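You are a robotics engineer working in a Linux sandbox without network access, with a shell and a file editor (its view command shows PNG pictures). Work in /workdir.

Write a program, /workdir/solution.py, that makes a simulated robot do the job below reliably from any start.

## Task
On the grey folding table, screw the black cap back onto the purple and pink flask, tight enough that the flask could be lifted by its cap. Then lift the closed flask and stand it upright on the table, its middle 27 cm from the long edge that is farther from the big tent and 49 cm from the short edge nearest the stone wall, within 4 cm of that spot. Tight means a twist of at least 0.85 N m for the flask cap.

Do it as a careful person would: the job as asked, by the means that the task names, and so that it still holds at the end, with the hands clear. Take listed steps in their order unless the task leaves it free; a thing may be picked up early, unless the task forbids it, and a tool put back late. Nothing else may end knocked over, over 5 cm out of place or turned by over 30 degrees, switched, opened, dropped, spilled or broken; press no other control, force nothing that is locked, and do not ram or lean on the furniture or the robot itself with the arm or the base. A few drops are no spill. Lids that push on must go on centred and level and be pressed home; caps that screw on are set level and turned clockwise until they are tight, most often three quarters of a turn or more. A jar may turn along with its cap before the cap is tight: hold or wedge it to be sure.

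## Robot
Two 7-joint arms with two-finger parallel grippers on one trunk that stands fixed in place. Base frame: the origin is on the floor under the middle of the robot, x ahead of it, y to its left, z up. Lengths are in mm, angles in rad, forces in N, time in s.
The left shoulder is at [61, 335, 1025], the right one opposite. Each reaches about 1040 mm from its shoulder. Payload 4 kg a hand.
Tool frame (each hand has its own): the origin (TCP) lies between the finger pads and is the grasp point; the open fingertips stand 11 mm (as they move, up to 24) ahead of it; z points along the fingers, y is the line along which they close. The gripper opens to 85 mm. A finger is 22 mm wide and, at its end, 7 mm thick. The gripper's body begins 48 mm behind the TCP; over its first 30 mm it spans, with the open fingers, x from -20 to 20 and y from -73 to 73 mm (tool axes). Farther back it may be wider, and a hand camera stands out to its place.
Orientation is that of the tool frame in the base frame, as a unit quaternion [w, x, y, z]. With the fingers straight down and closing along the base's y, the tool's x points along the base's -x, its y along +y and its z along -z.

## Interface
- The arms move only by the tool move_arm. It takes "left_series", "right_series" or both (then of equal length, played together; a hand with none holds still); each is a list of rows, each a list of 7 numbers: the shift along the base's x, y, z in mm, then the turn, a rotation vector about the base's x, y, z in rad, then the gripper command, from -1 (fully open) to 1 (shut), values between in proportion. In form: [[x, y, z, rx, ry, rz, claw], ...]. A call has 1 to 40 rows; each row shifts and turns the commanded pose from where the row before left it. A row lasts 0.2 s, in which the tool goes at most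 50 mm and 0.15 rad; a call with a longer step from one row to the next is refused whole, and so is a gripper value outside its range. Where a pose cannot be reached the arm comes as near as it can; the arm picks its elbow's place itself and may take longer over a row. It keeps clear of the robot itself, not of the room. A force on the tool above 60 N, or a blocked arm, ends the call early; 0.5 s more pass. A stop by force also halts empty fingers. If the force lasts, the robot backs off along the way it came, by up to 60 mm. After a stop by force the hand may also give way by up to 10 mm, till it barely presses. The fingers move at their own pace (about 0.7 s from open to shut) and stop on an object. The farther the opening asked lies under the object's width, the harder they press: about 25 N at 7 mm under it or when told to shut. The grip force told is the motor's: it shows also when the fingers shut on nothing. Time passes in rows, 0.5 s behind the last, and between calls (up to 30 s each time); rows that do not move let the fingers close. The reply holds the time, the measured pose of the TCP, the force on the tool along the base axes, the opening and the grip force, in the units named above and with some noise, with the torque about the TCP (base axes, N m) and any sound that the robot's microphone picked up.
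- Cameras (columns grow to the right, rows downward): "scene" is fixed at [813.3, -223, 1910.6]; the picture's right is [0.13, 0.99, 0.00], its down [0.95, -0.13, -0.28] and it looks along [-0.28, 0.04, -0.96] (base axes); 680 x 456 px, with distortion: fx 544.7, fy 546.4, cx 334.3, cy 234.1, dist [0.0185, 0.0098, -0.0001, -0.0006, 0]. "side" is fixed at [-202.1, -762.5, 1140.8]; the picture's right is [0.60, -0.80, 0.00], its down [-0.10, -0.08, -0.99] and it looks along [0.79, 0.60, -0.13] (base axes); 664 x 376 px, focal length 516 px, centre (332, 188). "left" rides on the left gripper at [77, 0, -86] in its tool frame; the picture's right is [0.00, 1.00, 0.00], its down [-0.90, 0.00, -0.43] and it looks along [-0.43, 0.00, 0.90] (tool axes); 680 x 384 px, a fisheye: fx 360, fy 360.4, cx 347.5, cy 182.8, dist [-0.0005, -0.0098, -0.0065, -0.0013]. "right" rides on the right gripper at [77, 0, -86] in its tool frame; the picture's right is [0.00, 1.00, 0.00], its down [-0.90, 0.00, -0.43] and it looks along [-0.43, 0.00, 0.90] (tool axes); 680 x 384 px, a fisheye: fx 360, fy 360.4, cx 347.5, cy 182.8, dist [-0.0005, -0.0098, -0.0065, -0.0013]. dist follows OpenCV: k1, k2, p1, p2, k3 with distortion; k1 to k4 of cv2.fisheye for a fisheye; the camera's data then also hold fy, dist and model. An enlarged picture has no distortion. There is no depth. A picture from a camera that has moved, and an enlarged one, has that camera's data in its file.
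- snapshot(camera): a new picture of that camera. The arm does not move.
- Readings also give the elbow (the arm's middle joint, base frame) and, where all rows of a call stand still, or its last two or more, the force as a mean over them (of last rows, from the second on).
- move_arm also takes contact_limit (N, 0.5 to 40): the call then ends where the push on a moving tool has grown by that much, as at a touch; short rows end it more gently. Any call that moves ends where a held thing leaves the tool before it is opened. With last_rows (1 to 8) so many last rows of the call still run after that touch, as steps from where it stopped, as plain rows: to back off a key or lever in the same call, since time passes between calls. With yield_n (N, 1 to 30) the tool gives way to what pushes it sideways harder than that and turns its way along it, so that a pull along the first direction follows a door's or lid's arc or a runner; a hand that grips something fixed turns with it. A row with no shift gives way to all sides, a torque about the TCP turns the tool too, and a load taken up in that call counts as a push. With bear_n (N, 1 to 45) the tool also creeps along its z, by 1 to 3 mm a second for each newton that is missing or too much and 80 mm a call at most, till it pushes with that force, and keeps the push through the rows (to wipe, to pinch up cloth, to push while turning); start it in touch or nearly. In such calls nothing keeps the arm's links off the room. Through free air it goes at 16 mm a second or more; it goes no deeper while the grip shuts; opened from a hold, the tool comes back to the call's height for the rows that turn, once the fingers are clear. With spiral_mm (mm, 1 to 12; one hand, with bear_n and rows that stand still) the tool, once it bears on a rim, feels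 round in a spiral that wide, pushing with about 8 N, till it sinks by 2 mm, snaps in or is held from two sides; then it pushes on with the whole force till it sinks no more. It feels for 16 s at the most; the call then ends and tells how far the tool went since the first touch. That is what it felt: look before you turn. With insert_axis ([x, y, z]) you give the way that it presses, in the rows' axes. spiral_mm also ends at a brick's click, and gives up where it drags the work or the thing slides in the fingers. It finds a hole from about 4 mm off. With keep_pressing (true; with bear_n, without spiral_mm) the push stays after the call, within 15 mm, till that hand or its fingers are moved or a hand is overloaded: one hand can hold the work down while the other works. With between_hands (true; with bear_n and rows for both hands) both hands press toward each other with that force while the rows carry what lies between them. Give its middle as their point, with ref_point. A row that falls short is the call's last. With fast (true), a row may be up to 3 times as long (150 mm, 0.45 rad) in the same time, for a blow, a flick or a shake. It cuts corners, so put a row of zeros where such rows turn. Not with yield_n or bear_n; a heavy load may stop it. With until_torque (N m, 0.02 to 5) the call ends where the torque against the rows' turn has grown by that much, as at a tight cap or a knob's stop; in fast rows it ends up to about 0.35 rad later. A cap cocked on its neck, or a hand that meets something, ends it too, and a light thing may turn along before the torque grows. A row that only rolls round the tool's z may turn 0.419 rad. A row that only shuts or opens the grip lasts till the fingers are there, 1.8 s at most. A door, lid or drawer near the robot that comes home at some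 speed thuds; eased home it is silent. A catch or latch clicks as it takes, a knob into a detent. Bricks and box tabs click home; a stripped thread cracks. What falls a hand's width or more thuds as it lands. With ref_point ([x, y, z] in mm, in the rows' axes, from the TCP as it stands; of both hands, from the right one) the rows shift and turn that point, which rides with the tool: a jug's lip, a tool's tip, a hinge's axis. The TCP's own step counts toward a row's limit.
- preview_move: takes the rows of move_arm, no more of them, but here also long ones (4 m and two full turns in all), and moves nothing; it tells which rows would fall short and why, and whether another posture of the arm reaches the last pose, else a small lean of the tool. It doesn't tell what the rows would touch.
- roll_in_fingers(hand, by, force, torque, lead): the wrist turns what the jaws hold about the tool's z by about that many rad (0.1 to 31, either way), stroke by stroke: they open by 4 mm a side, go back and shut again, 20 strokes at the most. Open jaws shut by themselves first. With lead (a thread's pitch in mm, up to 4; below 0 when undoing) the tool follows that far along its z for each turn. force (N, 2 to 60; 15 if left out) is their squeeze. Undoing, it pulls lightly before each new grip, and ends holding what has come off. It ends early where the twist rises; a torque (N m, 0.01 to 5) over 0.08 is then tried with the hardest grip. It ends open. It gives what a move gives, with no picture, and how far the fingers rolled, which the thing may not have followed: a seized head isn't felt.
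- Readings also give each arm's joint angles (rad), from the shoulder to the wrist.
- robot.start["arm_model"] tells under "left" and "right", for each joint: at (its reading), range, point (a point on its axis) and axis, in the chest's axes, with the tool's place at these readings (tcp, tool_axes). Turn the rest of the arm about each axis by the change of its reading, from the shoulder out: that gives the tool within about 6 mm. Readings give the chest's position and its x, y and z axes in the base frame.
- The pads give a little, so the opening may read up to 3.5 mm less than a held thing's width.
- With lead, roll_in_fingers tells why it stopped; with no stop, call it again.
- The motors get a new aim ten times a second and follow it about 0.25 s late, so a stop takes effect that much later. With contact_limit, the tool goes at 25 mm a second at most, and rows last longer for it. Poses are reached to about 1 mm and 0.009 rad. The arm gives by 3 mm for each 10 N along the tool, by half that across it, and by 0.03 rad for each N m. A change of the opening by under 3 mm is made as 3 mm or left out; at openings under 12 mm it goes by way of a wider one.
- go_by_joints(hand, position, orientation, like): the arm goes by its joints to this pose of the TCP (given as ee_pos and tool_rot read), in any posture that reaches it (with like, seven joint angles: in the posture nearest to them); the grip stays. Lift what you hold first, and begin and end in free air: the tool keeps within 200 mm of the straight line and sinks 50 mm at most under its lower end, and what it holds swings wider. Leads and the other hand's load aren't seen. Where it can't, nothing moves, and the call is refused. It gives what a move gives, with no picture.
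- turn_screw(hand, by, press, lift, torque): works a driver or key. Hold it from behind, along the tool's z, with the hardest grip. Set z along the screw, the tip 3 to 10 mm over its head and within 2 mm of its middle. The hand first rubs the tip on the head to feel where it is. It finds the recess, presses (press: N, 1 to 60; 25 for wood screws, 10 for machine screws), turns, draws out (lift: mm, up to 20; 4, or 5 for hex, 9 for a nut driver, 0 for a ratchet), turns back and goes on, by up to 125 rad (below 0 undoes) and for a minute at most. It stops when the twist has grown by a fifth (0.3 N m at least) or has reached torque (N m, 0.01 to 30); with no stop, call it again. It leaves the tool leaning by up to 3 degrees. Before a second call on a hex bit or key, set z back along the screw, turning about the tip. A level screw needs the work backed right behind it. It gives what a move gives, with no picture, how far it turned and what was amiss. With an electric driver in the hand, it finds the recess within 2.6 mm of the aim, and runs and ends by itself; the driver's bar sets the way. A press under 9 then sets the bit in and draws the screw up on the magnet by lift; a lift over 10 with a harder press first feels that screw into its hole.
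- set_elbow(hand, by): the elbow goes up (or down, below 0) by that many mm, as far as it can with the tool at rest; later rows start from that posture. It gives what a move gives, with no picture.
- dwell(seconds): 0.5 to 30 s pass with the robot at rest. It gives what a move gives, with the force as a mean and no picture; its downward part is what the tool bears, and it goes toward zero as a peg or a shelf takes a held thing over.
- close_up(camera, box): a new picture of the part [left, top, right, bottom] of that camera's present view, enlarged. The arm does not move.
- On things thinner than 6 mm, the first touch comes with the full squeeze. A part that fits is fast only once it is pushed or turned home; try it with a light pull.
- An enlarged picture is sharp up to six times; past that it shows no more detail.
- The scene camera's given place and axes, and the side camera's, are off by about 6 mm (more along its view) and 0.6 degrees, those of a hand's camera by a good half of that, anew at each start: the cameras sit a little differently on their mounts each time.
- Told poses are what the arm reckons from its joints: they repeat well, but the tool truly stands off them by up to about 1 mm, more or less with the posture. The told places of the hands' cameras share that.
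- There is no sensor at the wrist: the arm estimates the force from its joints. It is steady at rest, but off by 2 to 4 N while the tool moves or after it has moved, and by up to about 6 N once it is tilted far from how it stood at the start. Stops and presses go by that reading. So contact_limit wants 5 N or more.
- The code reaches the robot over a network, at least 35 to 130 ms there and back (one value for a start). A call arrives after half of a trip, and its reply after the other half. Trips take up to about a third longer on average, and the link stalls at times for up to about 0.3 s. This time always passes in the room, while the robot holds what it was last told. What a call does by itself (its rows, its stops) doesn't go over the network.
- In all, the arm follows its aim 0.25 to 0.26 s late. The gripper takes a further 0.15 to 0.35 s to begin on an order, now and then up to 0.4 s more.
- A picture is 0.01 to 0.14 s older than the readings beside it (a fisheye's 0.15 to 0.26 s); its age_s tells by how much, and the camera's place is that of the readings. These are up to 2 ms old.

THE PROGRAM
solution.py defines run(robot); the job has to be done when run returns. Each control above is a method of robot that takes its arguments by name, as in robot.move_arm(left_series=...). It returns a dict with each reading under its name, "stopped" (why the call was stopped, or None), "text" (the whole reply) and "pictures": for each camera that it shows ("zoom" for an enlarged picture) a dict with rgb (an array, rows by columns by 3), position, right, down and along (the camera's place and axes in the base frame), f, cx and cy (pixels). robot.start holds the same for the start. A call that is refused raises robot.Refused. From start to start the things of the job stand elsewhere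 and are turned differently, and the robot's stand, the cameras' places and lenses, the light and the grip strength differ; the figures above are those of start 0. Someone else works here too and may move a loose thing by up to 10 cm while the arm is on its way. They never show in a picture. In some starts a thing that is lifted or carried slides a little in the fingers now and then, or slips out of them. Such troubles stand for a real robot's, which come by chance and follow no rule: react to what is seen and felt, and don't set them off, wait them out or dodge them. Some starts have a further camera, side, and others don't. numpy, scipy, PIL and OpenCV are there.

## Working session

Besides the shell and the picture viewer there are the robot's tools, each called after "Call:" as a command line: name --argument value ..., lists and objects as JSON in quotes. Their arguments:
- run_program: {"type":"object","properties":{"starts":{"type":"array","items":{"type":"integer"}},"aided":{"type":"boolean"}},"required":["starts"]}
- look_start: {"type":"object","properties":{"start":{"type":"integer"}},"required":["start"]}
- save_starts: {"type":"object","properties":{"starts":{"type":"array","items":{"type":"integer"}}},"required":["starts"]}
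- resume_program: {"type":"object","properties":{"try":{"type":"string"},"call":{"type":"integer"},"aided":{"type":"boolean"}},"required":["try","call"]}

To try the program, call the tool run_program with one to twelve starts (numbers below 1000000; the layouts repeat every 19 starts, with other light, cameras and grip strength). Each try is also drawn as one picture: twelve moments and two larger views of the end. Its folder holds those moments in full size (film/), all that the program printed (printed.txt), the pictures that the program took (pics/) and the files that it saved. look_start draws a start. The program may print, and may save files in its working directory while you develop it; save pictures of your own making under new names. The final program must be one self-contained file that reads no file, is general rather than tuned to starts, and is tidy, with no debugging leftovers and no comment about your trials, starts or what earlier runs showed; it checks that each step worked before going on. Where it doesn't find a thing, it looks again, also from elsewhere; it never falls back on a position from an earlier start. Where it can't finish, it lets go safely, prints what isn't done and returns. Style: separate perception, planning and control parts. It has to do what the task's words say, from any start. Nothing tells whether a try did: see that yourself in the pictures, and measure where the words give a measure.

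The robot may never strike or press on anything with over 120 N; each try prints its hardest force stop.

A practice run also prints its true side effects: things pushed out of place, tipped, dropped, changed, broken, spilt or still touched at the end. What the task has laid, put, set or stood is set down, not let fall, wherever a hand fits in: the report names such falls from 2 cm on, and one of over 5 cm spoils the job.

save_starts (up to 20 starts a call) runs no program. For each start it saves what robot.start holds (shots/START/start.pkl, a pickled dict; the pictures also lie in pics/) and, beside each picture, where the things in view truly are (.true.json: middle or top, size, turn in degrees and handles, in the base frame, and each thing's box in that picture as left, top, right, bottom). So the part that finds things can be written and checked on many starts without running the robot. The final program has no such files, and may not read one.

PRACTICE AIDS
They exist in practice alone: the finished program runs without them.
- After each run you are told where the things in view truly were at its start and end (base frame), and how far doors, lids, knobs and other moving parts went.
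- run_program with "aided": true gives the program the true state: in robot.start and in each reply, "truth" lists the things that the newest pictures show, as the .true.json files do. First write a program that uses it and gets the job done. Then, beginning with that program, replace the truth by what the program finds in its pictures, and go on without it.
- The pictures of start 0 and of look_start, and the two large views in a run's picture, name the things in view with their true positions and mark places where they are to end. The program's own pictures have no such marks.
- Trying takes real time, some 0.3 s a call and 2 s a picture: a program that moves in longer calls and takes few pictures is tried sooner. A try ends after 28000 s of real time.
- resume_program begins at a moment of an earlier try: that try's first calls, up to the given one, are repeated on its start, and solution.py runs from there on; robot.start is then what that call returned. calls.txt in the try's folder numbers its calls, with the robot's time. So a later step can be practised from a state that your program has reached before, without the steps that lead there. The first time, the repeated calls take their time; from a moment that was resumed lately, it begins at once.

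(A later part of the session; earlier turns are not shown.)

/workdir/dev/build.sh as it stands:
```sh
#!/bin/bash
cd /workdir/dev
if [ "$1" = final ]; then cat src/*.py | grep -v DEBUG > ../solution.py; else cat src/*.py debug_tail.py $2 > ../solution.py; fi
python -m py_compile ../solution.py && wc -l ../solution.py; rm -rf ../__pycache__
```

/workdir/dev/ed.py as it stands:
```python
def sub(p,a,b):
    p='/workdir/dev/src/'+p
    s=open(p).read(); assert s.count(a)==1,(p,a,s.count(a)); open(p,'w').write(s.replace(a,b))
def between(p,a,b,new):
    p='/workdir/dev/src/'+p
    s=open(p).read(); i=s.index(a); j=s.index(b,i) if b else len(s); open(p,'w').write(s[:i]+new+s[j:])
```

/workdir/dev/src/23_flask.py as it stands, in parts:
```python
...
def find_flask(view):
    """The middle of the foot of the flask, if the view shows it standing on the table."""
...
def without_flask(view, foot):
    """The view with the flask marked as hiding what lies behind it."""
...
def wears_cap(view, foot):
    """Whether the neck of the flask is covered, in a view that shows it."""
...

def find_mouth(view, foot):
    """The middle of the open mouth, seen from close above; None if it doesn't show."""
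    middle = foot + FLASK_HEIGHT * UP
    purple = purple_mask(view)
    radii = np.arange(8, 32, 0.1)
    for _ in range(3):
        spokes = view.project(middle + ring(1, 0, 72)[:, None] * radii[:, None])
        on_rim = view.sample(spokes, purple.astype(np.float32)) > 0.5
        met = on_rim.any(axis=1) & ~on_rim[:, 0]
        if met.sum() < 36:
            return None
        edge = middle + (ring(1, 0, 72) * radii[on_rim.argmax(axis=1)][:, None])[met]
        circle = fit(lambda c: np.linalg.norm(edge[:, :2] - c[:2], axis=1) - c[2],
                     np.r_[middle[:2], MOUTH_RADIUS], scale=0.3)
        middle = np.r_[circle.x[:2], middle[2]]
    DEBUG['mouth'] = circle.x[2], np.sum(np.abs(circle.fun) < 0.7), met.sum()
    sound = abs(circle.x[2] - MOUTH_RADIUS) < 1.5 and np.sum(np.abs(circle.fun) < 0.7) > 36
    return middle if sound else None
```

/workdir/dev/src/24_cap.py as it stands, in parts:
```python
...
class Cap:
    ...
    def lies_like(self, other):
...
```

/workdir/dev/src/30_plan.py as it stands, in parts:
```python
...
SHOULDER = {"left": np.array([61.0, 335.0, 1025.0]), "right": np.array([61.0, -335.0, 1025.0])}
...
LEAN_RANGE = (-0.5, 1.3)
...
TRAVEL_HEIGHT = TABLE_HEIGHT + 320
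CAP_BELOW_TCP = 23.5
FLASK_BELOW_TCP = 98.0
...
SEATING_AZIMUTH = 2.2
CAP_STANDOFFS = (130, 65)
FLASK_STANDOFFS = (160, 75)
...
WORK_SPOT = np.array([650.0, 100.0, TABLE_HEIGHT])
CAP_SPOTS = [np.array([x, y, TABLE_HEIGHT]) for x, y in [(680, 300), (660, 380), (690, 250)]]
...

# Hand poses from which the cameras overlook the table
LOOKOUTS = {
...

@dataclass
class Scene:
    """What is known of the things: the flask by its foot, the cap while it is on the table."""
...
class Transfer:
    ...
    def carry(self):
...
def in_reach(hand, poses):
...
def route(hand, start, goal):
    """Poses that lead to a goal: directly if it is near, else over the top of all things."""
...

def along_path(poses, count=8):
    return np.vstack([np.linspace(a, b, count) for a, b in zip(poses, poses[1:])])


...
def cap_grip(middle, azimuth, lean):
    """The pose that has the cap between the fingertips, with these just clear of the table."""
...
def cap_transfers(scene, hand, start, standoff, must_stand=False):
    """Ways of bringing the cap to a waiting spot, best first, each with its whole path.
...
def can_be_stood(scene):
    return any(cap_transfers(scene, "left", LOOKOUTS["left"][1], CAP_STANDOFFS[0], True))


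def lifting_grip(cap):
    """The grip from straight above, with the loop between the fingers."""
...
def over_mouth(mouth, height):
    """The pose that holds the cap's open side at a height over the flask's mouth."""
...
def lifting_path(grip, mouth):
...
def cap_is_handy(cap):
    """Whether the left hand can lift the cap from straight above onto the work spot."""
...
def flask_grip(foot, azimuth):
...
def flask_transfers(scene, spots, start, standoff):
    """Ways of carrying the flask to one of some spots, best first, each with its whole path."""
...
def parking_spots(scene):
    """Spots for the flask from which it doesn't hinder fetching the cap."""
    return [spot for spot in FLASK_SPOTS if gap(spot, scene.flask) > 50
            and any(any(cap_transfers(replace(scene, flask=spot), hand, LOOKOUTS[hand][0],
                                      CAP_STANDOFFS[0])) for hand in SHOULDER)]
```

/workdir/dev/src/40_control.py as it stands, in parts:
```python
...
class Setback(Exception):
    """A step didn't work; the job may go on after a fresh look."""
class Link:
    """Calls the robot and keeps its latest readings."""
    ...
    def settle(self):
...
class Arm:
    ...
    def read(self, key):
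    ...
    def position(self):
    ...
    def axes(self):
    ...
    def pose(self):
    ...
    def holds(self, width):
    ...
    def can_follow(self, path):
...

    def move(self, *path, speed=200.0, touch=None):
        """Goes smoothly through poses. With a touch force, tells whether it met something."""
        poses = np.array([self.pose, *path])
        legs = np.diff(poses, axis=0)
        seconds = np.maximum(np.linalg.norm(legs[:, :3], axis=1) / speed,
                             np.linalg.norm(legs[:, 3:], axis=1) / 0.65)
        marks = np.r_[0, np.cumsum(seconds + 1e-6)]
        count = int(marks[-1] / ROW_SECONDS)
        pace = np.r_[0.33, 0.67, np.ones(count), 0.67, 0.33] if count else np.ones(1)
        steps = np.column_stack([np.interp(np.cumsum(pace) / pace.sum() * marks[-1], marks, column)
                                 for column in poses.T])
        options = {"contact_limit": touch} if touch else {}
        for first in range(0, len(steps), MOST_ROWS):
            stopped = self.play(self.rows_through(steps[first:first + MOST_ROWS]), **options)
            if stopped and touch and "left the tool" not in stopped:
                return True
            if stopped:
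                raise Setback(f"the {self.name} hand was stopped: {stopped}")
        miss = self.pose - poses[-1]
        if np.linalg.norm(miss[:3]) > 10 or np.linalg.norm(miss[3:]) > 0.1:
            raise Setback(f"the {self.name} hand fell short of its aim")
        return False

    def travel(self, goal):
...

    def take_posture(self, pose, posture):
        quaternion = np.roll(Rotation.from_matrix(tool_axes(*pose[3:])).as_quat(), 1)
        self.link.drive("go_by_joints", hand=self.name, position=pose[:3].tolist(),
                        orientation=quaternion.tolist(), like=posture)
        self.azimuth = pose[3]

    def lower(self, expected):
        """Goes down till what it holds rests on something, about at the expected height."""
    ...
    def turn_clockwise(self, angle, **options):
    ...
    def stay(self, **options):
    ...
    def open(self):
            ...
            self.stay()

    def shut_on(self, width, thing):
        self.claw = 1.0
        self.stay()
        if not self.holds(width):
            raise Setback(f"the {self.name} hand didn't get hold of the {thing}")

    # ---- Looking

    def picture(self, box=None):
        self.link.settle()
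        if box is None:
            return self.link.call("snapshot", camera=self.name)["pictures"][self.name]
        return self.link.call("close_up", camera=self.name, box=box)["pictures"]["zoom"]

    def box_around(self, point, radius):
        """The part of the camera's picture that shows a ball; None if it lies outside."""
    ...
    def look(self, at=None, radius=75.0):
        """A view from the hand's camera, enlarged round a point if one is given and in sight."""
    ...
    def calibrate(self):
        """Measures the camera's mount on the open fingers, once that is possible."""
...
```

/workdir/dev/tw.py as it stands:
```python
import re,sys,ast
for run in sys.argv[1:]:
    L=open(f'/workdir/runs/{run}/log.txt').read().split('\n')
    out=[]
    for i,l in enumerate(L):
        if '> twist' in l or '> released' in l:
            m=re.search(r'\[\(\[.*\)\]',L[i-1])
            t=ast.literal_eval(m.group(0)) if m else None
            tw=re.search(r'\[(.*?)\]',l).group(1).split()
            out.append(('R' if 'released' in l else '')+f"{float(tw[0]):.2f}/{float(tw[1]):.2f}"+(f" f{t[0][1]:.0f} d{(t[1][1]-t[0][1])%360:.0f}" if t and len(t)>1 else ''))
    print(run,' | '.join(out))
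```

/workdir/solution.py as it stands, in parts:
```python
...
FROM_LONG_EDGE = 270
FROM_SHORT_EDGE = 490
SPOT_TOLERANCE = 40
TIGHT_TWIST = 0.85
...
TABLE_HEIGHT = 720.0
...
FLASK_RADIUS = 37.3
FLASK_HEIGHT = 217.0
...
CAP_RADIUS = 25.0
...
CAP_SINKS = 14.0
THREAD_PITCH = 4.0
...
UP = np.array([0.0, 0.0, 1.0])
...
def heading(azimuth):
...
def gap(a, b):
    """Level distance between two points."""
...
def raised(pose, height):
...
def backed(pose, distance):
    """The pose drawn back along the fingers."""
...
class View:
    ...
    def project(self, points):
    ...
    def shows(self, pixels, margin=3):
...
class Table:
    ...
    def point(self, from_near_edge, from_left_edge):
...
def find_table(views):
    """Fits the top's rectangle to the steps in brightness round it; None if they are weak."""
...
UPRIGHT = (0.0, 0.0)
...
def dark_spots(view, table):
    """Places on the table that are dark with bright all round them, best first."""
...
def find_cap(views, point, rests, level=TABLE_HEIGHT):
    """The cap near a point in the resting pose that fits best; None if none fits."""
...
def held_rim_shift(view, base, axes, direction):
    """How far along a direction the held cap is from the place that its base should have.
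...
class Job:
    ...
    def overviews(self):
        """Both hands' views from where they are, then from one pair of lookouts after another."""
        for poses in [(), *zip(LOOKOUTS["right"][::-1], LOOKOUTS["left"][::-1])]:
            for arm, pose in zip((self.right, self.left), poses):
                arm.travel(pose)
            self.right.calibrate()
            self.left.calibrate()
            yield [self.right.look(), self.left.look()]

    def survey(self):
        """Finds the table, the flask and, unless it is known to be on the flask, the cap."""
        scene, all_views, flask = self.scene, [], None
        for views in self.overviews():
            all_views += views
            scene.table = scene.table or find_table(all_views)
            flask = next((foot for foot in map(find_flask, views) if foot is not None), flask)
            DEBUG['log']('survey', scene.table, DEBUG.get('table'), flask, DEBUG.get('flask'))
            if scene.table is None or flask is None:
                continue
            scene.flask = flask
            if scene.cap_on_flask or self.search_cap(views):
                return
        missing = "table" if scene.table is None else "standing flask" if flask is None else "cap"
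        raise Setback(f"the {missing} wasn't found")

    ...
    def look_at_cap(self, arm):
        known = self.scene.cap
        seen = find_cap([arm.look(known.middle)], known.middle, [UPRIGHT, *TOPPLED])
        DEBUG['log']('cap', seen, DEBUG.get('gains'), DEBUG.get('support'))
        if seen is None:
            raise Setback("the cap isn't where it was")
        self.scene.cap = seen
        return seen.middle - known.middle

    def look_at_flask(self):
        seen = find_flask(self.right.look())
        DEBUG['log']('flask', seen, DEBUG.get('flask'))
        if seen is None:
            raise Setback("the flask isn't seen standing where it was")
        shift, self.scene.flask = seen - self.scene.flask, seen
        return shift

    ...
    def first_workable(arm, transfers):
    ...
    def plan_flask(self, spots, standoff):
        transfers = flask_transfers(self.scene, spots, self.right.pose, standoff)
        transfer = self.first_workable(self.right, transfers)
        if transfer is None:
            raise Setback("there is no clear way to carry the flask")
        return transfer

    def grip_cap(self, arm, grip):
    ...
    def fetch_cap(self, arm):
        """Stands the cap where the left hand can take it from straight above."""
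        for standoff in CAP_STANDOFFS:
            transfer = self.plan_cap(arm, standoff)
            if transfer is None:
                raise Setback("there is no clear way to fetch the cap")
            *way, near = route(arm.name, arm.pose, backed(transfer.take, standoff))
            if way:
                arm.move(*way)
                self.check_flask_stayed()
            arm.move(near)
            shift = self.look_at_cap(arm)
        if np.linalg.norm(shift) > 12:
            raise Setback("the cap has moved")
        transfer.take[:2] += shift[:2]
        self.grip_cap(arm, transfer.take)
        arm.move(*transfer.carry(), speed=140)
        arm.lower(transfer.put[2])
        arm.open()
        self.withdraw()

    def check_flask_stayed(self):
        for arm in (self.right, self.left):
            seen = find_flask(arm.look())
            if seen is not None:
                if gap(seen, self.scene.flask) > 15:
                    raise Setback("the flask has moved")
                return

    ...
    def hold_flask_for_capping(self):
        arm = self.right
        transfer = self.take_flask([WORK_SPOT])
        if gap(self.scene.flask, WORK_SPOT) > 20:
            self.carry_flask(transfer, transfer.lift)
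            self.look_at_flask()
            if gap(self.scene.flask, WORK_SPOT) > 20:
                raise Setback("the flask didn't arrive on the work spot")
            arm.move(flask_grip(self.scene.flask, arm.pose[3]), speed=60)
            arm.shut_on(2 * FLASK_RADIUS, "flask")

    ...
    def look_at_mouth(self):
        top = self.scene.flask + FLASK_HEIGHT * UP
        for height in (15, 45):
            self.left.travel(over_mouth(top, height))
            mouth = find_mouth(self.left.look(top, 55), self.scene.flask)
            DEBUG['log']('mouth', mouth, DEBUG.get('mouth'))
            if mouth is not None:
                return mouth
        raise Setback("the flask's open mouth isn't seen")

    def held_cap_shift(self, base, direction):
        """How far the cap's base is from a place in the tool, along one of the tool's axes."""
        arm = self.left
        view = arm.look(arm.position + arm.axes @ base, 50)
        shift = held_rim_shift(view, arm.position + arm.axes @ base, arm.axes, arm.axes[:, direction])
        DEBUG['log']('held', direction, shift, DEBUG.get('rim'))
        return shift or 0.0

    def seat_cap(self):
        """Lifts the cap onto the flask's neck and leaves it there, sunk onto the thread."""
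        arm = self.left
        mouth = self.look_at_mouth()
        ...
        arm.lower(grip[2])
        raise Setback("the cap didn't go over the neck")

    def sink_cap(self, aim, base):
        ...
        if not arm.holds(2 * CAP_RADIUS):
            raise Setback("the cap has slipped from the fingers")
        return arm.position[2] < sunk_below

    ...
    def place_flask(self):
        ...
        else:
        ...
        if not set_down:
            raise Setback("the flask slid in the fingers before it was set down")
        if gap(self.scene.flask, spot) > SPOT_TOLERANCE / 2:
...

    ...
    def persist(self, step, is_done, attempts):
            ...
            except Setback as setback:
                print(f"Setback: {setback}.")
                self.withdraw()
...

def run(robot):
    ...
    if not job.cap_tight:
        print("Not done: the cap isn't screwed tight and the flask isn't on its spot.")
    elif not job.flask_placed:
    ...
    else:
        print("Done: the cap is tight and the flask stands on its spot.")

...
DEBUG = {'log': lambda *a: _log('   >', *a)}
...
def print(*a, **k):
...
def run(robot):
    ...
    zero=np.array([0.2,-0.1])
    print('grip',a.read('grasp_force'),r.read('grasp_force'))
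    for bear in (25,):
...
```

```bash
cd /workdir/dev; python - <<'E'
from ed import *
sub('23_flask.py','def find_mouth(view, foot):','''def sight_flask(views):
    """The flask's foot and whether it wears the cap; None if no view shows both."""
    for view in views:
        foot = find_flask(view)
        if foot is not None and view.shows(view.project(foot + FLASK_HEIGHT * UP), 15):
            return foot, wears_cap(view, foot)
    return None


def find_mouth(view, foot):''')
between('30_plan.py','# Hand poses from which','@dataclass','''# Pairs of hand poses from which the cameras overlook the table, and where a hand waits
LOOKOUTS = [{"left": np.array(left), "right": np.array(right)} for left, right in [
    ((600, 120, 1100, 0.0, 0.85), (560, -380, 1120, 0.5, 1.0)),
    ((590, 320, 1080, 0.0, 0.7), (600, -240, 1100, 0.2, 0.7)),
    ((720, 250, 1100, 0.0, 1.1), (600, -420, 1100, 0.0, 0.8)),
    ((640, 0, 1120, -0.5, 1.0), (700, -380, 1100, 0.9, 1.1)),
    ((560, 400, 1100, 0.3, 0.6), (560, -200, 1120, 0.7, 1.0))]]
ASIDE = {"left": np.array([570, 370, 1090, 0.1, 0.65]), "right": LOOKOUTS[0]["right"]}
READY_POSTURE = {"left": [0.9, 0.2, 0.4, 1.8, 0.7, 0.5, -1.1],
                 "right": [-0.8, 0.1, -0.3, 2.0, 1.9, -0.9, -1.3]}


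''')
sub('30_plan.py','LOOKOUTS["left"][1], CAP_STANDOFFS[0], True','ASIDE["left"], CAP_STANDOFFS[0], True')
sub('30_plan.py','hand, LOOKOUTS[hand][0],\n                                      CAP_STANDOFFS[0])) for hand in SHOULDER)]','hand, ASIDE[hand],\n                                      CAP_STANDOFFS[0])) for hand in SHOULDER)]')
sub('40_control.py','''    def take_posture(self, pose, posture):
        quaternion''','''    def take_ready_posture(self, pose):
        """Goes to a pose with the joints such that the wrist has room to turn either way."""
        quaternion''')
sub('40_control.py','like=posture)','like=READY_POSTURE[self.name])')
E
cat > src/50_job.py <<'E'
# ======================================================================================
# The job
# ======================================================================================

MOST_STEPS = 24
MOST_SETBACKS = 10
LIFT_HEIGHT = 58.0

# Twists in N m. The aim leaves a margin for the arms' rough estimate; a weak grip may
# slip before it, and then less is enough.
TWIST_AIM = 1.45 * TIGHT_TWIST
TWIST_ENOUGH = 1.2 * TIGHT_TWIST
TWIST_OF_RESISTANCE = 0.4
TWIST_PER_RAD = 4.5

# A cap that resists before this turn is cocked on its thread.
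LEAST_TURN = 2.5


class Job:
    """Looks at the table, does the next step that it calls for, and so on to the end."""

    def __init__(self, robot):
        self.link = Link(robot)
        self.left, self.right = Arm(self.link, "left"), Arm(self.link, "right")
        self.scene = Scene()
        self.setbacks = 0
        self.turned = 0.0
        self.idle_moments = None
        self.cap_tight = False
        self.flask_set_down = False
        self.done = False

    def work(self):
        self.attempt(self.get_ready)
        for _ in range(MOST_STEPS):
            self.attempt(self.advance)
            if not self.attempt(self.withdraw):
                self.attempt(self.withdraw)
            if self.done or self.setbacks >= MOST_SETBACKS:
                return

    def attempt(self, step):
        try:
            step()
        except Setback as setback:
            print(f"Setback: {setback}.")
            self.setbacks += 1
            return False
        return True

    def advance(self):
        scene = self.scene
        self.survey()
        spot = scene.table.point(FROM_LONG_EDGE, FROM_SHORT_EDGE)
        if not scene.cap_on_flask:
            self.turned, self.cap_tight, self.flask_set_down = 0.0, False, False
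        if self.flask_set_down and gap(scene.flask, spot) < SPOT_TOLERANCE / 2:
            self.done = True
        elif self.cap_tight:
            self.flask_set_down = False
            self.carry_flask(self.take_flask([spot]), LIFT_HEIGHT)
            self.flask_set_down = True
        elif scene.cap_on_flask or cap_is_handy(scene.cap):
            self.close_flask()
        else:
            self.bring_cap_nearer()

    def get_ready(self):
        for arm in (self.right, self.left):
            arm.take_ready_posture(LOOKOUTS[0][arm.name])

    def withdraw(self):
        """Sets down what the hands hold, lets go and takes the hands out of the way."""
        for arm in (self.left, self.right):
            if arm.holds(2 * FLASK_RADIUS):
                arm.lower(TABLE_HEIGHT + FLASK_BELOW_TCP)
            elif arm.holds(2 * CAP_RADIUS) and not self.scene.cap_on_flask:
                arm.lower(cap_grip(np.zeros(3), 0, arm.pose[4])[2])
            arm.open()
            if arm.position[2] < TRAVEL_HEIGHT + 20:
                arm.move(*way_out(arm.name, arm.pose))
                arm.take_ready_posture(ASIDE[arm.name])

    # ---- Looking about

    def overviews(self):
        """Both hands' views from where they are, then from one pair of lookouts after another.

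        After repeated setbacks it begins with other lookouts.
        """
        pairs = [{}, *LOOKOUTS]
        first = self.setbacks // 2 % len(pairs)
        for poses in pairs[first:] + pairs[:first]:
            for arm in (self.right, self.left):
                arm.travel(poses.get(arm.name, arm.pose))
                arm.calibrate()
            yield [self.right.look(), self.left.look()]

    def survey(self):
        """Finds the table, the flask and the cap."""
        scene, all_views, sighting = self.scene, [], None
        for views in self.overviews():
            all_views += views
            scene.table = scene.table or find_table(all_views)
            sighting = sight_flask(views) or sighting
            DEBUG['log']('survey', scene.table, DEBUG.get('table'), sighting, DEBUG.get('flask'), DEBUG.get('neck'))
            if scene.table and sighting:
                scene.flask, scene.cap_on_flask = sighting
                if scene.cap_on_flask or self.search_cap(views):
                    return
        missing = "cap" if scene.table and sighting else "standing flask" if scene.table else "table"
        raise Setback(f"the {missing} wasn't found")

    def search_cap(self, views):
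        scene = self.scene
        for view in views[::-1]:
            for spot in dark_spots(without_flask(view, scene.flask), scene.table)[:3]:
                close_ups = [without_flask(arm.look(spot), scene.flask)
                             for arm in (self.left, self.right)]
                scene.cap = find_cap(close_ups, spot)
                DEBUG['log']('search', spot, DEBUG.get('spots'), scene.cap, DEBUG.get('support'))
                if scene.cap:
                    return True
        return False

    def look_at_cap(self, arm):
        seen = find_cap([arm.look(self.scene.cap.middle)], self.scene.cap.middle)
        DEBUG['log']('cap', seen, DEBUG.get('support'))
        if seen is None:
            raise Setback("the cap isn't where it was")
        self.scene.cap = seen

    def look_at_flask(self):
        seen = find_flask(self.right.look())
        DEBUG['log']('flask', seen, DEBUG.get('flask'))
        if seen is None:
            raise Setback("the flask isn't seen standing where it was")
        self.scene.flask = seen

    def check_flask_stayed(self):
        for arm in (self.right, self.left):
            seen = find_flask(arm.look())
            if seen is not None:
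                if gap(seen, self.scene.flask) > 20:
                    raise Setback("the flask has moved")
                return

    # ---- Fetching the cap

    def plan_cap(self, arm, standoff):
        return arm.first_workable(cap_transfers(self.scene, arm.name, arm.pose, standoff))

    def bring_cap_nearer(self):
        """Fetches the cap with either hand or, if the flask hinders that, moves the flask."""
        for arm, other in ((self.left, self.right), (self.right, self.left)):
            if self.plan_cap(arm, CAP_STANDOFFS[0]):
                other.travel(ASIDE[other.name])
                self.fetch_cap(arm)
                return
        transfer = self.take_flask(parking_spots(self.scene))
        self.carry_flask(transfer, transfer.lift)

    def approach_cap(self, arm):
        """Closes in on the cap in two stages, planning anew after each look."""
        far, near = CAP_STANDOFFS
        standoff = far
        for _ in range(5):
            planned, transfer = self.scene.cap, self.plan_cap(arm, standoff)
            if transfer is None:
                raise Setback("there is no clear way to fetch the cap")
            *way, end = route(arm.name, arm.pose, backed(transfer.take, standoff))
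            if way:
                arm.move(*way)
                self.check_flask_stayed()
            arm.move(end)
            self.look_at_cap(arm)
            if self.scene.cap.lies_like(planned):
                if standoff == near:
                    transfer.take[:2] += (self.scene.cap.middle - planned.middle)[:2]
                    return transfer
                standoff = near
        raise Setback("the cap isn't seen lying still")

    def fetch_cap(self, arm):
        transfer = self.approach_cap(arm)
        arm.grip_cap(transfer.take)
        arm.move(*transfer.carry(), speed=140)
        arm.lower(transfer.put[2])
        arm.open()

    # ---- Carrying the flask

    def take_flask(self, spots):
        """Closes in on the flask and grips it so that it can be carried to one of the spots."""
        arm = self.right
        self.left.travel(ASIDE["left"])
        far, near = FLASK_STANDOFFS
        standoff = far
        for _ in range(5):
            planned = self.scene.flask
            transfer = arm.first_workable(flask_transfers(self.scene, spots, arm.pose, standoff))
            if transfer is None:
                raise Setback("there is no clear way to carry the flask")
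            arm.travel(backed(transfer.take, standoff))
            self.look_at_flask()
            if gap(self.scene.flask, planned) > 20:
                standoff = far
            elif standoff == far:
                standoff = near
            else:
                transfer.take[:3] += self.scene.flask - planned
                arm.move(backed(transfer.take, near - 10), transfer.take, speed=90)
                arm.shut_on(2 * FLASK_RADIUS, "flask")
                return transfer
        raise Setback("the flask isn't seen standing still")

    def carry_flask(self, transfer, lift):
        arm = self.right
        arm.move(raised(transfer.take, lift), speed=70)
        arm.move(raised(transfer.put, transfer.lift), speed=110)
        arm.lower(transfer.put[2])
        slide = arm.position[2] - transfer.put[2]
        arm.open()
        if slide > 12:
            raise Setback("the flask slid in the fingers before it was set down")

    def hold_flask_on_work_spot(self):
        arm = self.right
        transfer = self.take_flask([WORK_SPOT])
        if gap(self.scene.flask, WORK_SPOT) > 20:
            self.carry_flask(transfer, transfer.lift)
            self.look_at_flask()
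            if gap(self.scene.flask, WORK_SPOT) > 20:
                raise Setback("the flask didn't arrive on the work spot")
            arm.move(flask_grip(self.scene.flask, arm.pose[3]), speed=60)
            arm.shut_on(2 * FLASK_RADIUS, "flask")

    # ---- Putting the cap on

    def close_flask(self):
        self.hold_flask_on_work_spot()
        middle, azimuth = self.look_at_seated_cap() if self.scene.cap_on_flask else self.seat_cap()
        self.grip_seated_cap(middle, azimuth)
        self.screw_cap_down()

    def look_at_mouth(self):
        top = self.scene.flask + FLASK_HEIGHT * UP
        for height in (15, 45):
            self.left.travel(over_mouth(top, height))
            mouth = find_mouth(self.left.look(top, 55), self.scene.flask)
            DEBUG['log']('mouth', mouth, DEBUG.get('mouth'))
            if mouth is not None:
                return mouth
        raise Setback("the flask's open mouth isn't seen")

    def look_at_seated_cap(self):
        """The middle of a cap that is on the neck, and an azimuth that keeps off its loop."""
        top = self.scene.flask + FLASK_HEIGHT * UP
        self.left.travel(over_mouth(top, 58))
        cap = find_cap([self.left.look(top)], top, [UPRIGHT], top[2] - CAP_SINKS, least_support=0.3)
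        DEBUG['log']('seated', cap, DEBUG.get('support'))
        if cap is None:
            raise Setback("the cap isn't seen on the flask")
        return cap.middle if gap(cap.middle, top) < 4 else top, lifting_grip(cap)[3]

    def held_cap_shift(self, base, axis):
        """How far the cap's base is from a place in the tool, along one of the tool's axes."""
        arm = self.left
        place = arm.position + arm.axes @ base
        shift = held_rim_shift(arm.look(place, 50), place, arm.axes, arm.axes[:, axis])
        DEBUG['log']('held', axis, shift, DEBUG.get('rim'))
        return shift or 0.0

    def seat_cap(self):
        """Lifts the cap onto the neck and lets go of it there; gives its middle and azimuth."""
        arm = self.left
        mouth = self.look_at_mouth()
        for standoff in CAP_STANDOFFS:
            arm.travel(backed(lifting_grip(self.scene.cap), standoff))
            self.look_at_cap(arm)
            if not cap_is_handy(self.scene.cap):
                raise Setback("the cap doesn't stand ready")
        arm.grip_cap(cap_grip(self.scene.cap.middle, arm.pose[3], 0.0))
        grip = arm.pose
        base = np.array([0, 0, grip[2] - TABLE_HEIGHT])
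        base[0] = self.held_cap_shift(base, 0)
        aim = mouth - base[0] * heading(SEATING_AZIMUTH)
        arm.move(*lifting_path(grip, aim)[1:], over_mouth(aim, 16), speed=220)
        for offset in ([0, 0, 0], [3, 0, 0], [-3, 0, 0], [0, 3, 0], [0, -3, 0]):
            if self.sink_cap(aim + offset, base):
                self.scene.cap_on_flask = True
                middle = arm.position + arm.axes @ base
                arm.open()
                return middle, arm.pose[3]
            arm.move(over_mouth(aim, 16), speed=60)
        self.put_cap_back()
        raise Setback("the cap didn't go over the neck")

    def sink_cap(self, aim, base):
        """Lowers the held cap onto the neck; tells whether it went down to the thread."""
        arm = self.left
        if gap(arm.position, aim) > 0.6:
            arm.move(over_mouth(aim, 16), speed=60)
        arm.move(over_mouth(aim, -CAP_SINKS - 4), speed=20, touch=7)
        sunk_below = aim[2] - 0.6 * CAP_SINKS + base[2]
        if arm.position[2] > sunk_below:
            sunk_below += max(0.0, self.held_cap_shift(base, 2))
        if arm.position[2] > sunk_below:
            arm.stay(bear_n=8, spiral_mm=5)
        if not arm.holds(2 * CAP_RADIUS):
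            raise Setback("the cap has slipped from the fingers")
        return arm.position[2] < sunk_below

    def put_cap_back(self):
        """Draws the held cap off the neck and stands it on the table."""
        arm = self.left
        clear = TABLE_HEIGHT + FLASK_HEIGHT + CAP_BELOW_TCP + 20
        if arm.move(raised(arm.pose, clear - arm.position[2]), speed=20, touch=10):
            raise Setback("the cap doesn't come off the neck")
        self.scene.cap_on_flask = False
        put = cap_grip(CAP_SPOTS[0], 0.0, 0.0)
        arm.move(raised(put, clear - put[2]), raised(put, 20))
        arm.lower(put[2])

    # ---- Screwing it down

    def moments(self):
        """The moment against the cap's turn, as each hand feels it."""
        self.link.settle()
        return np.array([self.left.read("moment")[2], -self.right.read("moment")[2]])

    def grip_seated_cap(self, middle, azimuth):
        arm = self.left
        sunk = CAP_SINKS + THREAD_PITCH * min(self.turned / (2 * np.pi), 1.0)
        grip = over_mouth(np.r_[middle[:2], TABLE_HEIGHT + FLASK_HEIGHT], -sunk)
        grip[3] = azimuth
        if abs(azimuth - arm.pose[3]) > 0.2 or gap(arm.position, grip) > 8:
            high = raised(grip, 60)
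            arm.move(raised(arm.pose, max(0.0, high[2] - arm.position[2])), high)
        arm.move(raised(grip, 8), speed=25, touch=10)
        arm.move(grip, speed=25, touch=10)
        arm.shut_on(2 * CAP_RADIUS, "cap")
        self.idle_moments = self.moments()

    def turn_cap(self, angle, **options):
        """Turns the held cap, after a new grip if the wrist is at its end; tells if it stopped."""
        arm = self.left
        if arm.room_to_turn < 0.15:
            arm.open()
            self.grip_seated_cap(arm.position, arm.pose[3] + np.pi)
        start = arm.pose[3]
        stopped = arm.turn_clockwise(min(angle, arm.room_to_turn), **options)
        self.turned += start - arm.pose[3]
        return stopped

    def tighten(self, aim):
        """Turns the cap in small steps up to a twist; gives the twist that it took."""
        twists, end = [0.0], self.turned + 1.15
        while twists[-1] < aim and self.turned < end and len(twists) < 25:
            self.turn_cap(np.clip((aim + 0.05 - twists[-1]) / TWIST_PER_RAD, 0.03, 0.12))
            felt = self.moments() - self.idle_moments
            twists.append(max(felt.mean(), felt.max() - 0.3))
            DEBUG['log']('twist', felt, self.turned, self.left.position)
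            if len(twists) > 4 and max(twists) < TWIST_OF_RESISTANCE / 2:
                break
        return twists[-1] if twists[-1] >= aim else np.mean(sorted(twists)[-2:])

    def screw_cap_down(self):
        twist = 0.0
        for _ in range(5):
            if twist < TWIST_OF_RESISTANCE and not self.turn_cap(
                    np.inf, bear_n=8, until_torque=TWIST_OF_RESISTANCE):
                continue
            if self.turned > LEAST_TURN:
                twist = max(twist, self.tighten(TWIST_AIM))
            elif self.tighten(TWIST_OF_RESISTANCE) >= TWIST_OF_RESISTANCE:
                self.left.turn_clockwise(-self.turned - 0.3)
                break
            if twist > TWIST_ENOUGH:
                break
        DEBUG['log']('screwed', twist, self.turned, self.left.read('grasp_force'))
        self.cap_tight = twist >= TIGHT_TWIST
        if twist < TWIST_OF_RESISTANCE:
            self.put_cap_back()
            raise Setback("the cap didn't take the thread")
        if not self.cap_tight:
            raise Setback("the grip slips before the cap is tight")


def run(robot):
    job = Job(robot)
    job.work()
    if job.done:
        print("Done: the cap is tight and the flask stands on its spot.")
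    elif job.cap_tight:
        print("Not done: the cap is tight, but the flask isn't seen standing on its spot.")
    else:
        print("Not done: the cap isn't screwed tight and the flask isn't on its spot.")
E
python - <<'E'
from ed import *
sub('30_plan.py','def along_path(','''def way_out(hand, pose):
    """Poses that take an open hand off what it held and out of the way."""
    from_the_side = pose[4] > LEAN_RANGE[1] + 0.05
    free = backed(pose, 110) if from_the_side else raised(pose, min(60, TRAVEL_HEIGHT - pose[2]))
    return [free, *route(hand, free, ASIDE[hand])]


def along_path(''')
sub('40_control.py','''    def move(self, *path''','''    def first_workable(self, transfers):
        return next((transfer for transfer, path in islice(transfers, 12) if self.can_follow(path)),
                    None)

    def move(self, *path''')
sub('40_control.py','''    # ---- Looking
''','''    def grip_cap(self, grip):
        self.move(backed(grip, 18))
        if self.move(grip, speed=40, touch=10) and np.linalg.norm(self.position - grip[:3]) > 3:
            raise Setback("the fingers met something on their way round the cap")
        self.shut_on(2 * CAP_RADIUS, "cap")

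    # ---- Looking
''')
E
./build.sh dev; cd /workdir; python -m pyflakes solution.py 2>&1 | head
```

```text
1440 ../solution.py
python3.13: No module named pyflakes
```

```bash
cd /workdir/dev; python - <<'E'
from ed import *
between('30_plan.py','def way_out(','def along_path(','''def way_out(hand, pose):
    """Poses that take an open hand off what it held and out of the way."""
    if pose[4] > LEAN_RANGE[1] + 0.05:
        frees = [backed(pose, distance) for distance in (110, 80)]
        free = next((free for free in frees if in_reach(hand, [free])), pose)
    else:
        free = raised(pose, np.clip(TRAVEL_HEIGHT - pose[2], 0, 60))
    return [free, *route(hand, free, ASIDE[hand])]


''')
between('40_control.py','    def lower(self','    def turn_clockwise','''    def lower(self, expected):
        """Goes down till what it holds rests on something, about at the expected height."""
        for _ in range(3):
            height = self.position[2]
            if height < expected + 3:
                return
            met = self.move(raised(self.pose, expected - 5 - height), speed=25, touch=6)
            if not met or height - self.position[2] < 3:
                return

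''')
E
./build.sh dev
cat > summ.py <<'E'
import re,sys,glob,json,ast,numpy as np
for run in sorted(glob.glob(f'/workdir/runs/{sys.argv[1]}_start*')):
    try: L=open(run+'/log.txt').read().split('\n')
    except OSError: print(run); print(open(run+'/printed.txt').read()); continue
    out=[];d=[];n=''
    for i,l in enumerate(L):
        if l.startswith('#'): n=l.split()[0]
        if l.startswith('PRINT') and 'Done' not in l: out.append(n+' '+l[6:110].replace('Setback: ','').replace('the commanded pose','')) 
        if '> screwed' in l: out.append('screwed '+' '.join(f'{float(x):.2f}' for x in l.split()[2:]))
        if '> twist' in l:
            m=re.search(r'\[\(\[.*\)\]',L[i-1]); t=ast.literal_eval(m.group(0)) if m else []
            if len(t)>1: d.append((t[1][1]-t[0][1]))
        if 'spiral_mm' in l: out.append(n+' spiral')
    print(run.split('/')[-1],' | '.join(out),'| n',len(d),'dd',(d[0]-d[-1]+180)%360-180 if d else '')
E
```

```text
1445 ../solution.py
```

Call:
run_program --starts '[19,20,21,22,23,24,27,28,29,30,31,32]' --aided true

```text
start 19: the program ran to its end; ended at 262 s after 150 calls; force stops 0; side effects: none; picture: runs/014_start19/film.png
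truly, at the start (base frame, mm): drinking flask middle [733.0, -288.0, 828.0], turned 122.0 degrees; grey folding table top [877.0, 1.0, 720.0], turned 180.0 degrees
truly, at the end (base frame, mm): drinking flask middle [746.0, 204.0, 828.0], turned 129.0 degrees; grey folding table top [877.0, 1.0, 720.0], turned 180.0 degrees; flask cap middle [753.0, 211.0, 947.0], turned 46.0 degrees
Setback: the flask slid in the fingers before it was set down.
Setback: the flask slid in the fingers before it was set down.
Done: the cap is tight and the flask stands on its spot.
clock 262.0

start 20: the program ran to its end; ended at 259 s after 142 calls; force stops 0; side effects: none; picture: runs/014_start20/film.png
truly, at the start (base frame, mm): drinking flask middle [600.0, -26.0, 828.0], turned -139.0 degrees; grey folding table top [927.0, 1.0, 720.0], turned 180.0 degrees
truly, at the end (base frame, mm): drinking flask middle [800.0, 199.0, 828.0], turned -157.0 degrees; grey folding table top [927.0, 1.0, 720.0], turned 180.0 degrees; flask cap middle [809.0, 203.0, 947.0], turned 28.0 degrees
Done: the cap is tight and the flask stands on its spot.
clock 258.8

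start 21: the program ran to its end; ended at 195 s after 111 calls; force stops 0; side effects: none; picture: runs/014_start21/film.png
truly, at the start (base frame, mm): drinking flask middle [732.0, -251.0, 828.0], turned -48.0 degrees; grey folding table top [877.0, 1.0, 720.0], turned 180.0 degrees
truly, at the end (base frame, mm): drinking flask middle [746.0, 195.0, 828.0], turned -52.0 degrees; grey folding table top [877.0, 1.0, 720.0], turned 180.0 degrees; flask cap middle [753.0, 201.0, 947.0], turned 44.0 degrees
Done: the cap is tight and the flask stands on its spot.
clock 195.3

start 22: the program ran to its end; ended at 348 s after 229 calls; force stops 0; side effects: none; picture: runs/014_start22/film.png
truly, at the start (base frame, mm): drinking flask middle [603.0, -163.0, 828.0], turned -167.0 degrees; grey folding table top [877.0, -49.0, 720.0], turned 180.0 degrees
truly, at the end (base frame, mm): drinking flask middle [751.0, 154.0, 828.0], turned -101.0 degrees; grey folding table top [877.0, -49.0, 720.0], turned 180.0 degrees; flask cap middle [746.0, 162.0, 947.0], turned 115.0 degrees
Done: the cap is tight and the flask stands on its spot.
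clock 347.1

start 23: the program ran to its end; ended at 478 s after 343 calls; force stops 0; side effects: none; picture: runs/014_start23/film.png
truly, at the start (base frame, mm): drinking flask middle [558.0, -87.0, 828.0], turned 127.0 degrees; grey folding table top [877.0, -49.0, 720.0], turned -180.0 degrees
truly, at the end (base frame, mm): drinking flask middle [749.0, 150.0, 828.0], turned -33.0 degrees; grey folding table top [877.0, -49.0, 720.0], turned 180.0 degrees; flask cap middle [745.0, 142.0, 947.0], turned -115.0 degrees
Setback: the left hand fell short of its aim.
Done: the cap is tight and the flask stands on its spot.
clock 477.9

start 24: the program ran to its end; ended at 266 s after 153 calls; force stops 0; side effects: none; picture: runs/014_start24/film.png
truly, at the start (base frame, mm): drinking flask middle [734.0, -88.0, 828.0], turned 114.0 degrees; grey folding table top [877.0, 51.0, 720.0], turned 180.0 degrees
truly, at the end (base frame, mm): drinking flask middle [750.0, 250.0, 828.0], turned 73.0 degrees; grey folding table top [877.0, 51.0, 720.0], turned 180.0 degrees; flask cap middle [759.0, 251.0, 947.0], turned 6.0 degrees
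Setback: the left hand fell short of its aim.
Done: the cap is tight and the flask stands on its spot.
clock 266.3

start 27: the program ran to its end; ended at 215 s after 124 calls; force stops 0; side effects: none; picture: runs/014_start27/film.png
truly, at the start (base frame, mm): drinking flask middle [598.0, -114.0, 828.0], turned 95.0 degrees; grey folding table top [877.0, 1.0, 720.0], turned 180.0 degrees
truly, at the end (base frame, mm): drinking flask middle [746.0, 204.0, 828.0], turned 76.0 degrees; grey folding table top [877.0, 1.0, 720.0], turned 180.0 degrees; flask cap middle [755.0, 208.0, 947.0], turned 26.0 degrees
Done: the cap is tight and the flask stands on its spot.
clock 215.0

start 28: the program ran to its end; ended at 189 s after 108 calls; force stops 0; side effects: none; picture: runs/014_start28/film.png
truly, at the start (base frame, mm): drinking flask middle [636.0, -73.0, 828.0], turned 124.0 degrees; grey folding table top [877.0, 51.0, 720.0], turned -180.0 degrees
truly, at the end (base frame, mm): drinking flask middle [754.0, 246.0, 828.0], turned 128.0 degrees; grey folding table top [877.0, 51.0, 720.0], turned 180.0 degrees; flask cap middle [761.0, 253.0, 947.0], turned 48.0 degrees
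Done: the cap is tight and the flask stands on its spot.
clock 188.4

start 29: the program ran to its end; ended at 225 s after 132 calls; force stops 0; side effects: none; picture: runs/014_start29/film.png
truly, at the start (base frame, mm): drinking flask middle [667.0, -239.0, 828.0], turned -98.0 degrees; grey folding table top [877.0, -49.0, 720.0], turned 180.0 degrees
truly, at the end (base frame, mm): drinking flask middle [754.0, 147.0, 828.0], turned -155.0 degrees; grey folding table top [877.0, -49.0, 720.0], turned 180.0 degrees; flask cap middle [763.0, 145.0, 947.0], turned -11.0 degrees
Done: the cap is tight and the flask stands on its spot.
clock 224.4

start 30: the program ran to its end; ended at 226 s after 132 calls; force stops 0; side effects: none; picture: runs/014_start30/film.png
truly, at the start (base frame, mm): drinking flask middle [845.0, -59.0, 828.0], turned -116.0 degrees; grey folding table top [877.0, 1.0, 720.0], turned 180.0 degrees
truly, at the end (base frame, mm): drinking flask middle [752.0, 203.0, 828.0], turned -130.0 degrees; grey folding table top [877.0, 1.0, 720.0], turned 180.0 degrees; flask cap middle [760.0, 207.0, 947.0], turned 29.0 degrees
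Setback: the flask isn't seen standing where it was.
Done: the cap is tight and the flask stands on its spot.
clock 226.3

start 31: the program ran to its end; ended at 441 s after 279 calls; force stops 0; side effects: none; picture: runs/014_start31/film.png
truly, at the start (base frame, mm): drinking flask middle [751.0, -203.0, 828.0], turned -76.0 degrees; grey folding table top [927.0, 1.0, 720.0], turned 180.0 degrees
truly, at the end (base frame, mm): drinking flask middle [797.0, 207.0, 828.0], turned 70.0 degrees; grey folding table top [927.0, 1.0, 720.0], turned 180.0 degrees; flask cap middle [788.0, 205.0, 947.0], turned -167.0 degrees
Setback: the left hand was stopped: stopped in row 10 (left hand): the held thing left the tool; the commanded pose is now the measured one.
Done: the cap is tight and the flask stands on its spot.
clock 441.1

start 32: the program ran to its end; ended at 234 s after 135 calls; force stops 0; side effects: none; picture: runs/014_start32/film.png
truly, at the start (base frame, mm): drinking flask middle [597.0, -151.0, 828.0], turned 170.0 degrees; grey folding table top [877.0, 51.0, 720.0], turned -180.0 degrees
truly, at the end (base frame, mm): drinking flask middle [752.0, 252.0, 828.0], turned 123.0 degrees; grey folding table top [877.0, 51.0, 720.0], turned -180.0 degrees; flask cap middle [762.0, 251.0, 947.0], turned -4.0 degrees
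Done: the cap is tight and the flask stands on its spot.
clock 233.8
```

```bash
cd /workdir/dev; python summ.py 014; python tw.py 014_start22 014_start23 014_start31 | cut -c1-1500
```

```text
014_start19 #50 the flask slid in the fingers before it was set down. | #86 spiral | screwed 1.23 4.62 37.90 | #123 the flask slid in the fingers before it was set down. | #150 clock 262.0 | n 4 dd 9.0
014_start20 #96 spiral | screwed 1.24 4.90 27.90 | #142 clock 258.8 | n 6 dd 9.0
014_start21 screwed 1.25 4.62 33.70 | #111 clock 195.3 | n 3 dd 6.0
014_start22 #73 spiral | screwed 0.99 10.42 25.90 | #229 clock 347.1 | n 55 dd 8.0
014_start23 #170 the left hand fell short of its aim. | screwed 1.02 14.94 23.80 | #343 clock 477.9 | n 99 dd 7.0
014_start24 #71 spiral | #73 the left hand fell short of its aim. | screwed 1.04 5.59 26.10 | #153 clock 266.3 | n 13 dd 8.0
014_start27 #74 spiral | screwed 1.38 4.96 42.20 | #124 clock 215.0 | n 8 dd 10.0
014_start28 screwed 1.25 4.54 35.00 | #108 clock 188.4 | n 3 dd 4.0
014_start29 #74 spiral | screwed 1.05 5.60 24.30 | #132 clock 224.4 | n 12 dd 10.0
014_start30 #52 the flask isn't seen standing where it was. | #88 spiral | screwed 1.32 4.84 44.30 | #132 clock 226.3 | n 5 dd 9.0
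014_start31 #70 the left hand was stopped: stopped in row 10 (left hand): the held thing left the tool; the com | screwed 1.02 9.21 26.70 | #279 clock 441.1 | n 46 dd 5.0
014_start32 screwed 1.25 5.42 38.30 | #135 clock 233.8 | n 17 dd 9.0
014_start22 0.51/0.62 f-172 d224 | 0.10/0.10 f-179 d223 | 0.75/0.93 f177 d222 | 0.79/0.87 f175 d219 | 0.67/0.70 f170 d218 | 0.53/0.56 f163 d218 | 0.04/0.13 f156 d217 | 0.82/0.88 f150 d218 | 0.77/0.81 f145 d217 | 0.43/0.61 f138 d218 | 0.28/-0.05 f131 d217 | 0.70/0.90 f125 d218 | 1.02/1.02 f123 d218 | 0.77/0.97 f123 d217 | 0.82/1.02 f122 d217 | 0.68/0.68 f118 d217 | 0.78/0.32 f111 d217 | 0.23/0.07 f103 d217 | 0.65/0.54 f100 d218 | 0.65/0.81 f100 d217 | 0.94/0.98 f96 d218 | 0.61/0.55 f92 d217 | 0.56/0.43 f85 d217 | 0.32/0.11 f77 d218 | 0.92/0.83 f72 d217 | 0.66/0.53 f67 d217 | 0.55/0.20 f59 d217 | 0.17/0.04 f52 d217 | 0.85/1.26 f47 d217 | 0.61/0.74 f44 d217 | 0.56/0.39 f37 d217 | 0.08/0.12 f29 d217 | 0.63/0.87 f23 d217 | 0.72/0.99 f17 d217 | 0.55/0.69 f9 d217 | 0.15/0.09 f2 d217 | 0.81/0.87 f-3 d217 | 0.83/0.86 f-9 d217 | 0.41/0.59 f-15 d217 | 0.22/0.30 f-22 d217 | 0.54/0.68 f-28 d217 | 0.72/0.88 f-32 d217 | 0.46/0.71 f-38 d217 | 0.02/0.40 f-46 d217 | 0.14/0.43 f-53 d217 | 0.78/0.77 f-58 d217 | 0.20/0.67 f-65 d217 | 0.22/0.19 f-72 d217 | 0.51/0.23 f-79 d217 | 0.73/0.74 f-84 d217 | 0.52/0.66 f-84 d217 | 0.55/0.91 f-84 d217 | 0.57/0.83 f-87 d217 | 0.23/0.57 f-94 d217 | 0.16/0.30 f-101 d216
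014_start23 0.69/1.02 f125 d285 | 0.84/1.19 f123 d282 | 0.86/1.19 f123 d281 | 0.85/1.17 f122 d281 | 0.80/1.06 f119 d281 | 0.38/0.51 f114 d281 | 0.13/0.35 f107 d281 | 0.42/0.76 f101 d280 | 0.89/1.09 f100 d281 | 0.51/0.78 f99 d280 | 0.72/0.78 f99 d280 | 0.82/1.08 f98 d281 | 0.69/0.93 f94 d281 | 0.46/0.66 f88 d281 | 0.57/0.48 f84 d280 | 0.19/0.00 f76 d281 | 0.90/0.72 f71 d280 | 0.81/0.46 f65 d280 | 0.48/0.35 f58 d280 | 0.35/0.16 f51 d280 | 0.98/1.05 f45 d281 | 0.87/0.78 f42 d280 | 0.77/0.58 f36 d280 | 0.65/0.38 f29 d280 | 0.74/0.62 f23 d280 | 1.02/0.70 f17 d280 | 0.88/0.51 f12 d280 | 0.59/0.38 f5 d280 | 0.34/0.48 f-2 d280 | 0.87/0.86 f-8 d280 | 0.67/0.78 f-14 d281 | 0.49/0.26 f-20 d280 | 0.35/0.18 f-27 d280 | 1.10/0.87 f-30 d280 | 1.00/0.97 f-30 d280 | 0.68/0.80 f-30 d280 | 0.83/0.83 f-35 d279 | 0.70/0.64 f-41 d279 | 0.18/0.06 f-48 d279 | 0.85/0.62 f-55 d280 | 0.90/0.75 f-61 d280 | 0.94/0.66 f-66 d279 | 0.78/0.38 f-72 d278 | 0.70/1.00 f-82 d278 | 0.69/0.80 f-86 d278 | 0.53/0.60 f-94 d279 | 0.15/0.27 f-101 d278 | 0.86/0.94 f-106 d278 | 0.75/0.68 f-111 d278 | 0.68/0.51 f-118 d278 | 0.37/0.31 f-126 d278 | 0.64/0.66 f-132 d278 | 0.70/0.70 f-137 d278 | 0.49/0.60 f-145 d278 | 0.28/0.48 f-152 d278 | 0.80/1.13 f-158 d279 | 0.88/1.20 f-157 d278 | 0.63/0.92 f-157 d278 | 0.79/0.99 f-158 d278 | 0.65/0.98 f-158 d278 | 0.77/0.83 f-161 d278 | 0.56/0.66 f-167 d278 | 0.35/0.40 f-174 d278 | 0.47/0.43 f179 d278 | 0.89/1.10 f173 d278 | 0.65/0.84 f169 d278 | 0.51/0.55 f162 d278 | 0.27/0.42 f154 d278
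014_start31 0.82/0.79 f-80 d129 | 0.96/0.69 f-81 d126 | 0.56/0.54 f-86 d126 | 0.57/0.33 f-92 d125 | 0.29/0.14 f-100 d126 | 0.74/0.63 f-106 d126 | 0.74/0.75 f-106 d125 | 0.86/0.60 f-108 d126 | 0.38/0.21 f-107 d125 | 0.76/1.00 f-108 d125 | 0.53/0.53 f-113 d125 | 0.70/0.92 f-117 d125 | 0.22/0.50 f-124 d125 | 0.66/0.92 f-130 d125 | 0.82/1.14 f-135 d125 | 1.02/0.97 f-139 d124 | 0.63/0.58 f-143 d124 | 0.20/0.29 f-151 d125 | 0.47/0.68 f-157 d125 | 0.80/0.67 f-162 d124 | 0.51/0.47 f-169 d124 | -0.13/0.00 f-177 d125 | 0.51/0.87 f177 d125 | 0.67/0.91 f177 d124 | 0.51/0.91 f177 d125 | 0.58/1.13 f177 d124 | 0.84/1.24 f173 d125 | 0.84/0.90 f170 d124 | 0.54/0.76 f164 d125 | 0.15/0.31 f157 d124 | 0.82/1.18 f151 d124 | 0.82/0.96 f148 d124 | 0.48/0.94 f142 d125 | 0.40/0.41 f135 d124 | 0.41/0.42 f128 d124 | 0.99/1.23 f123 d124 | 0.83/0.93 f120 d124 | 0.62/0.77 f115 d124 | 0.16/0.54 f107 d124 | 0.38/0.76 f101 d124 | 0.76/0.84 f95 d124 | 0.71/0.88 f89 d123 | 0.42/0.60 f84 d124 | 0.30/0.35 f77 d124 | 0.95/0.92 f72 d124 | 0.83/0.73 f68 d124
```

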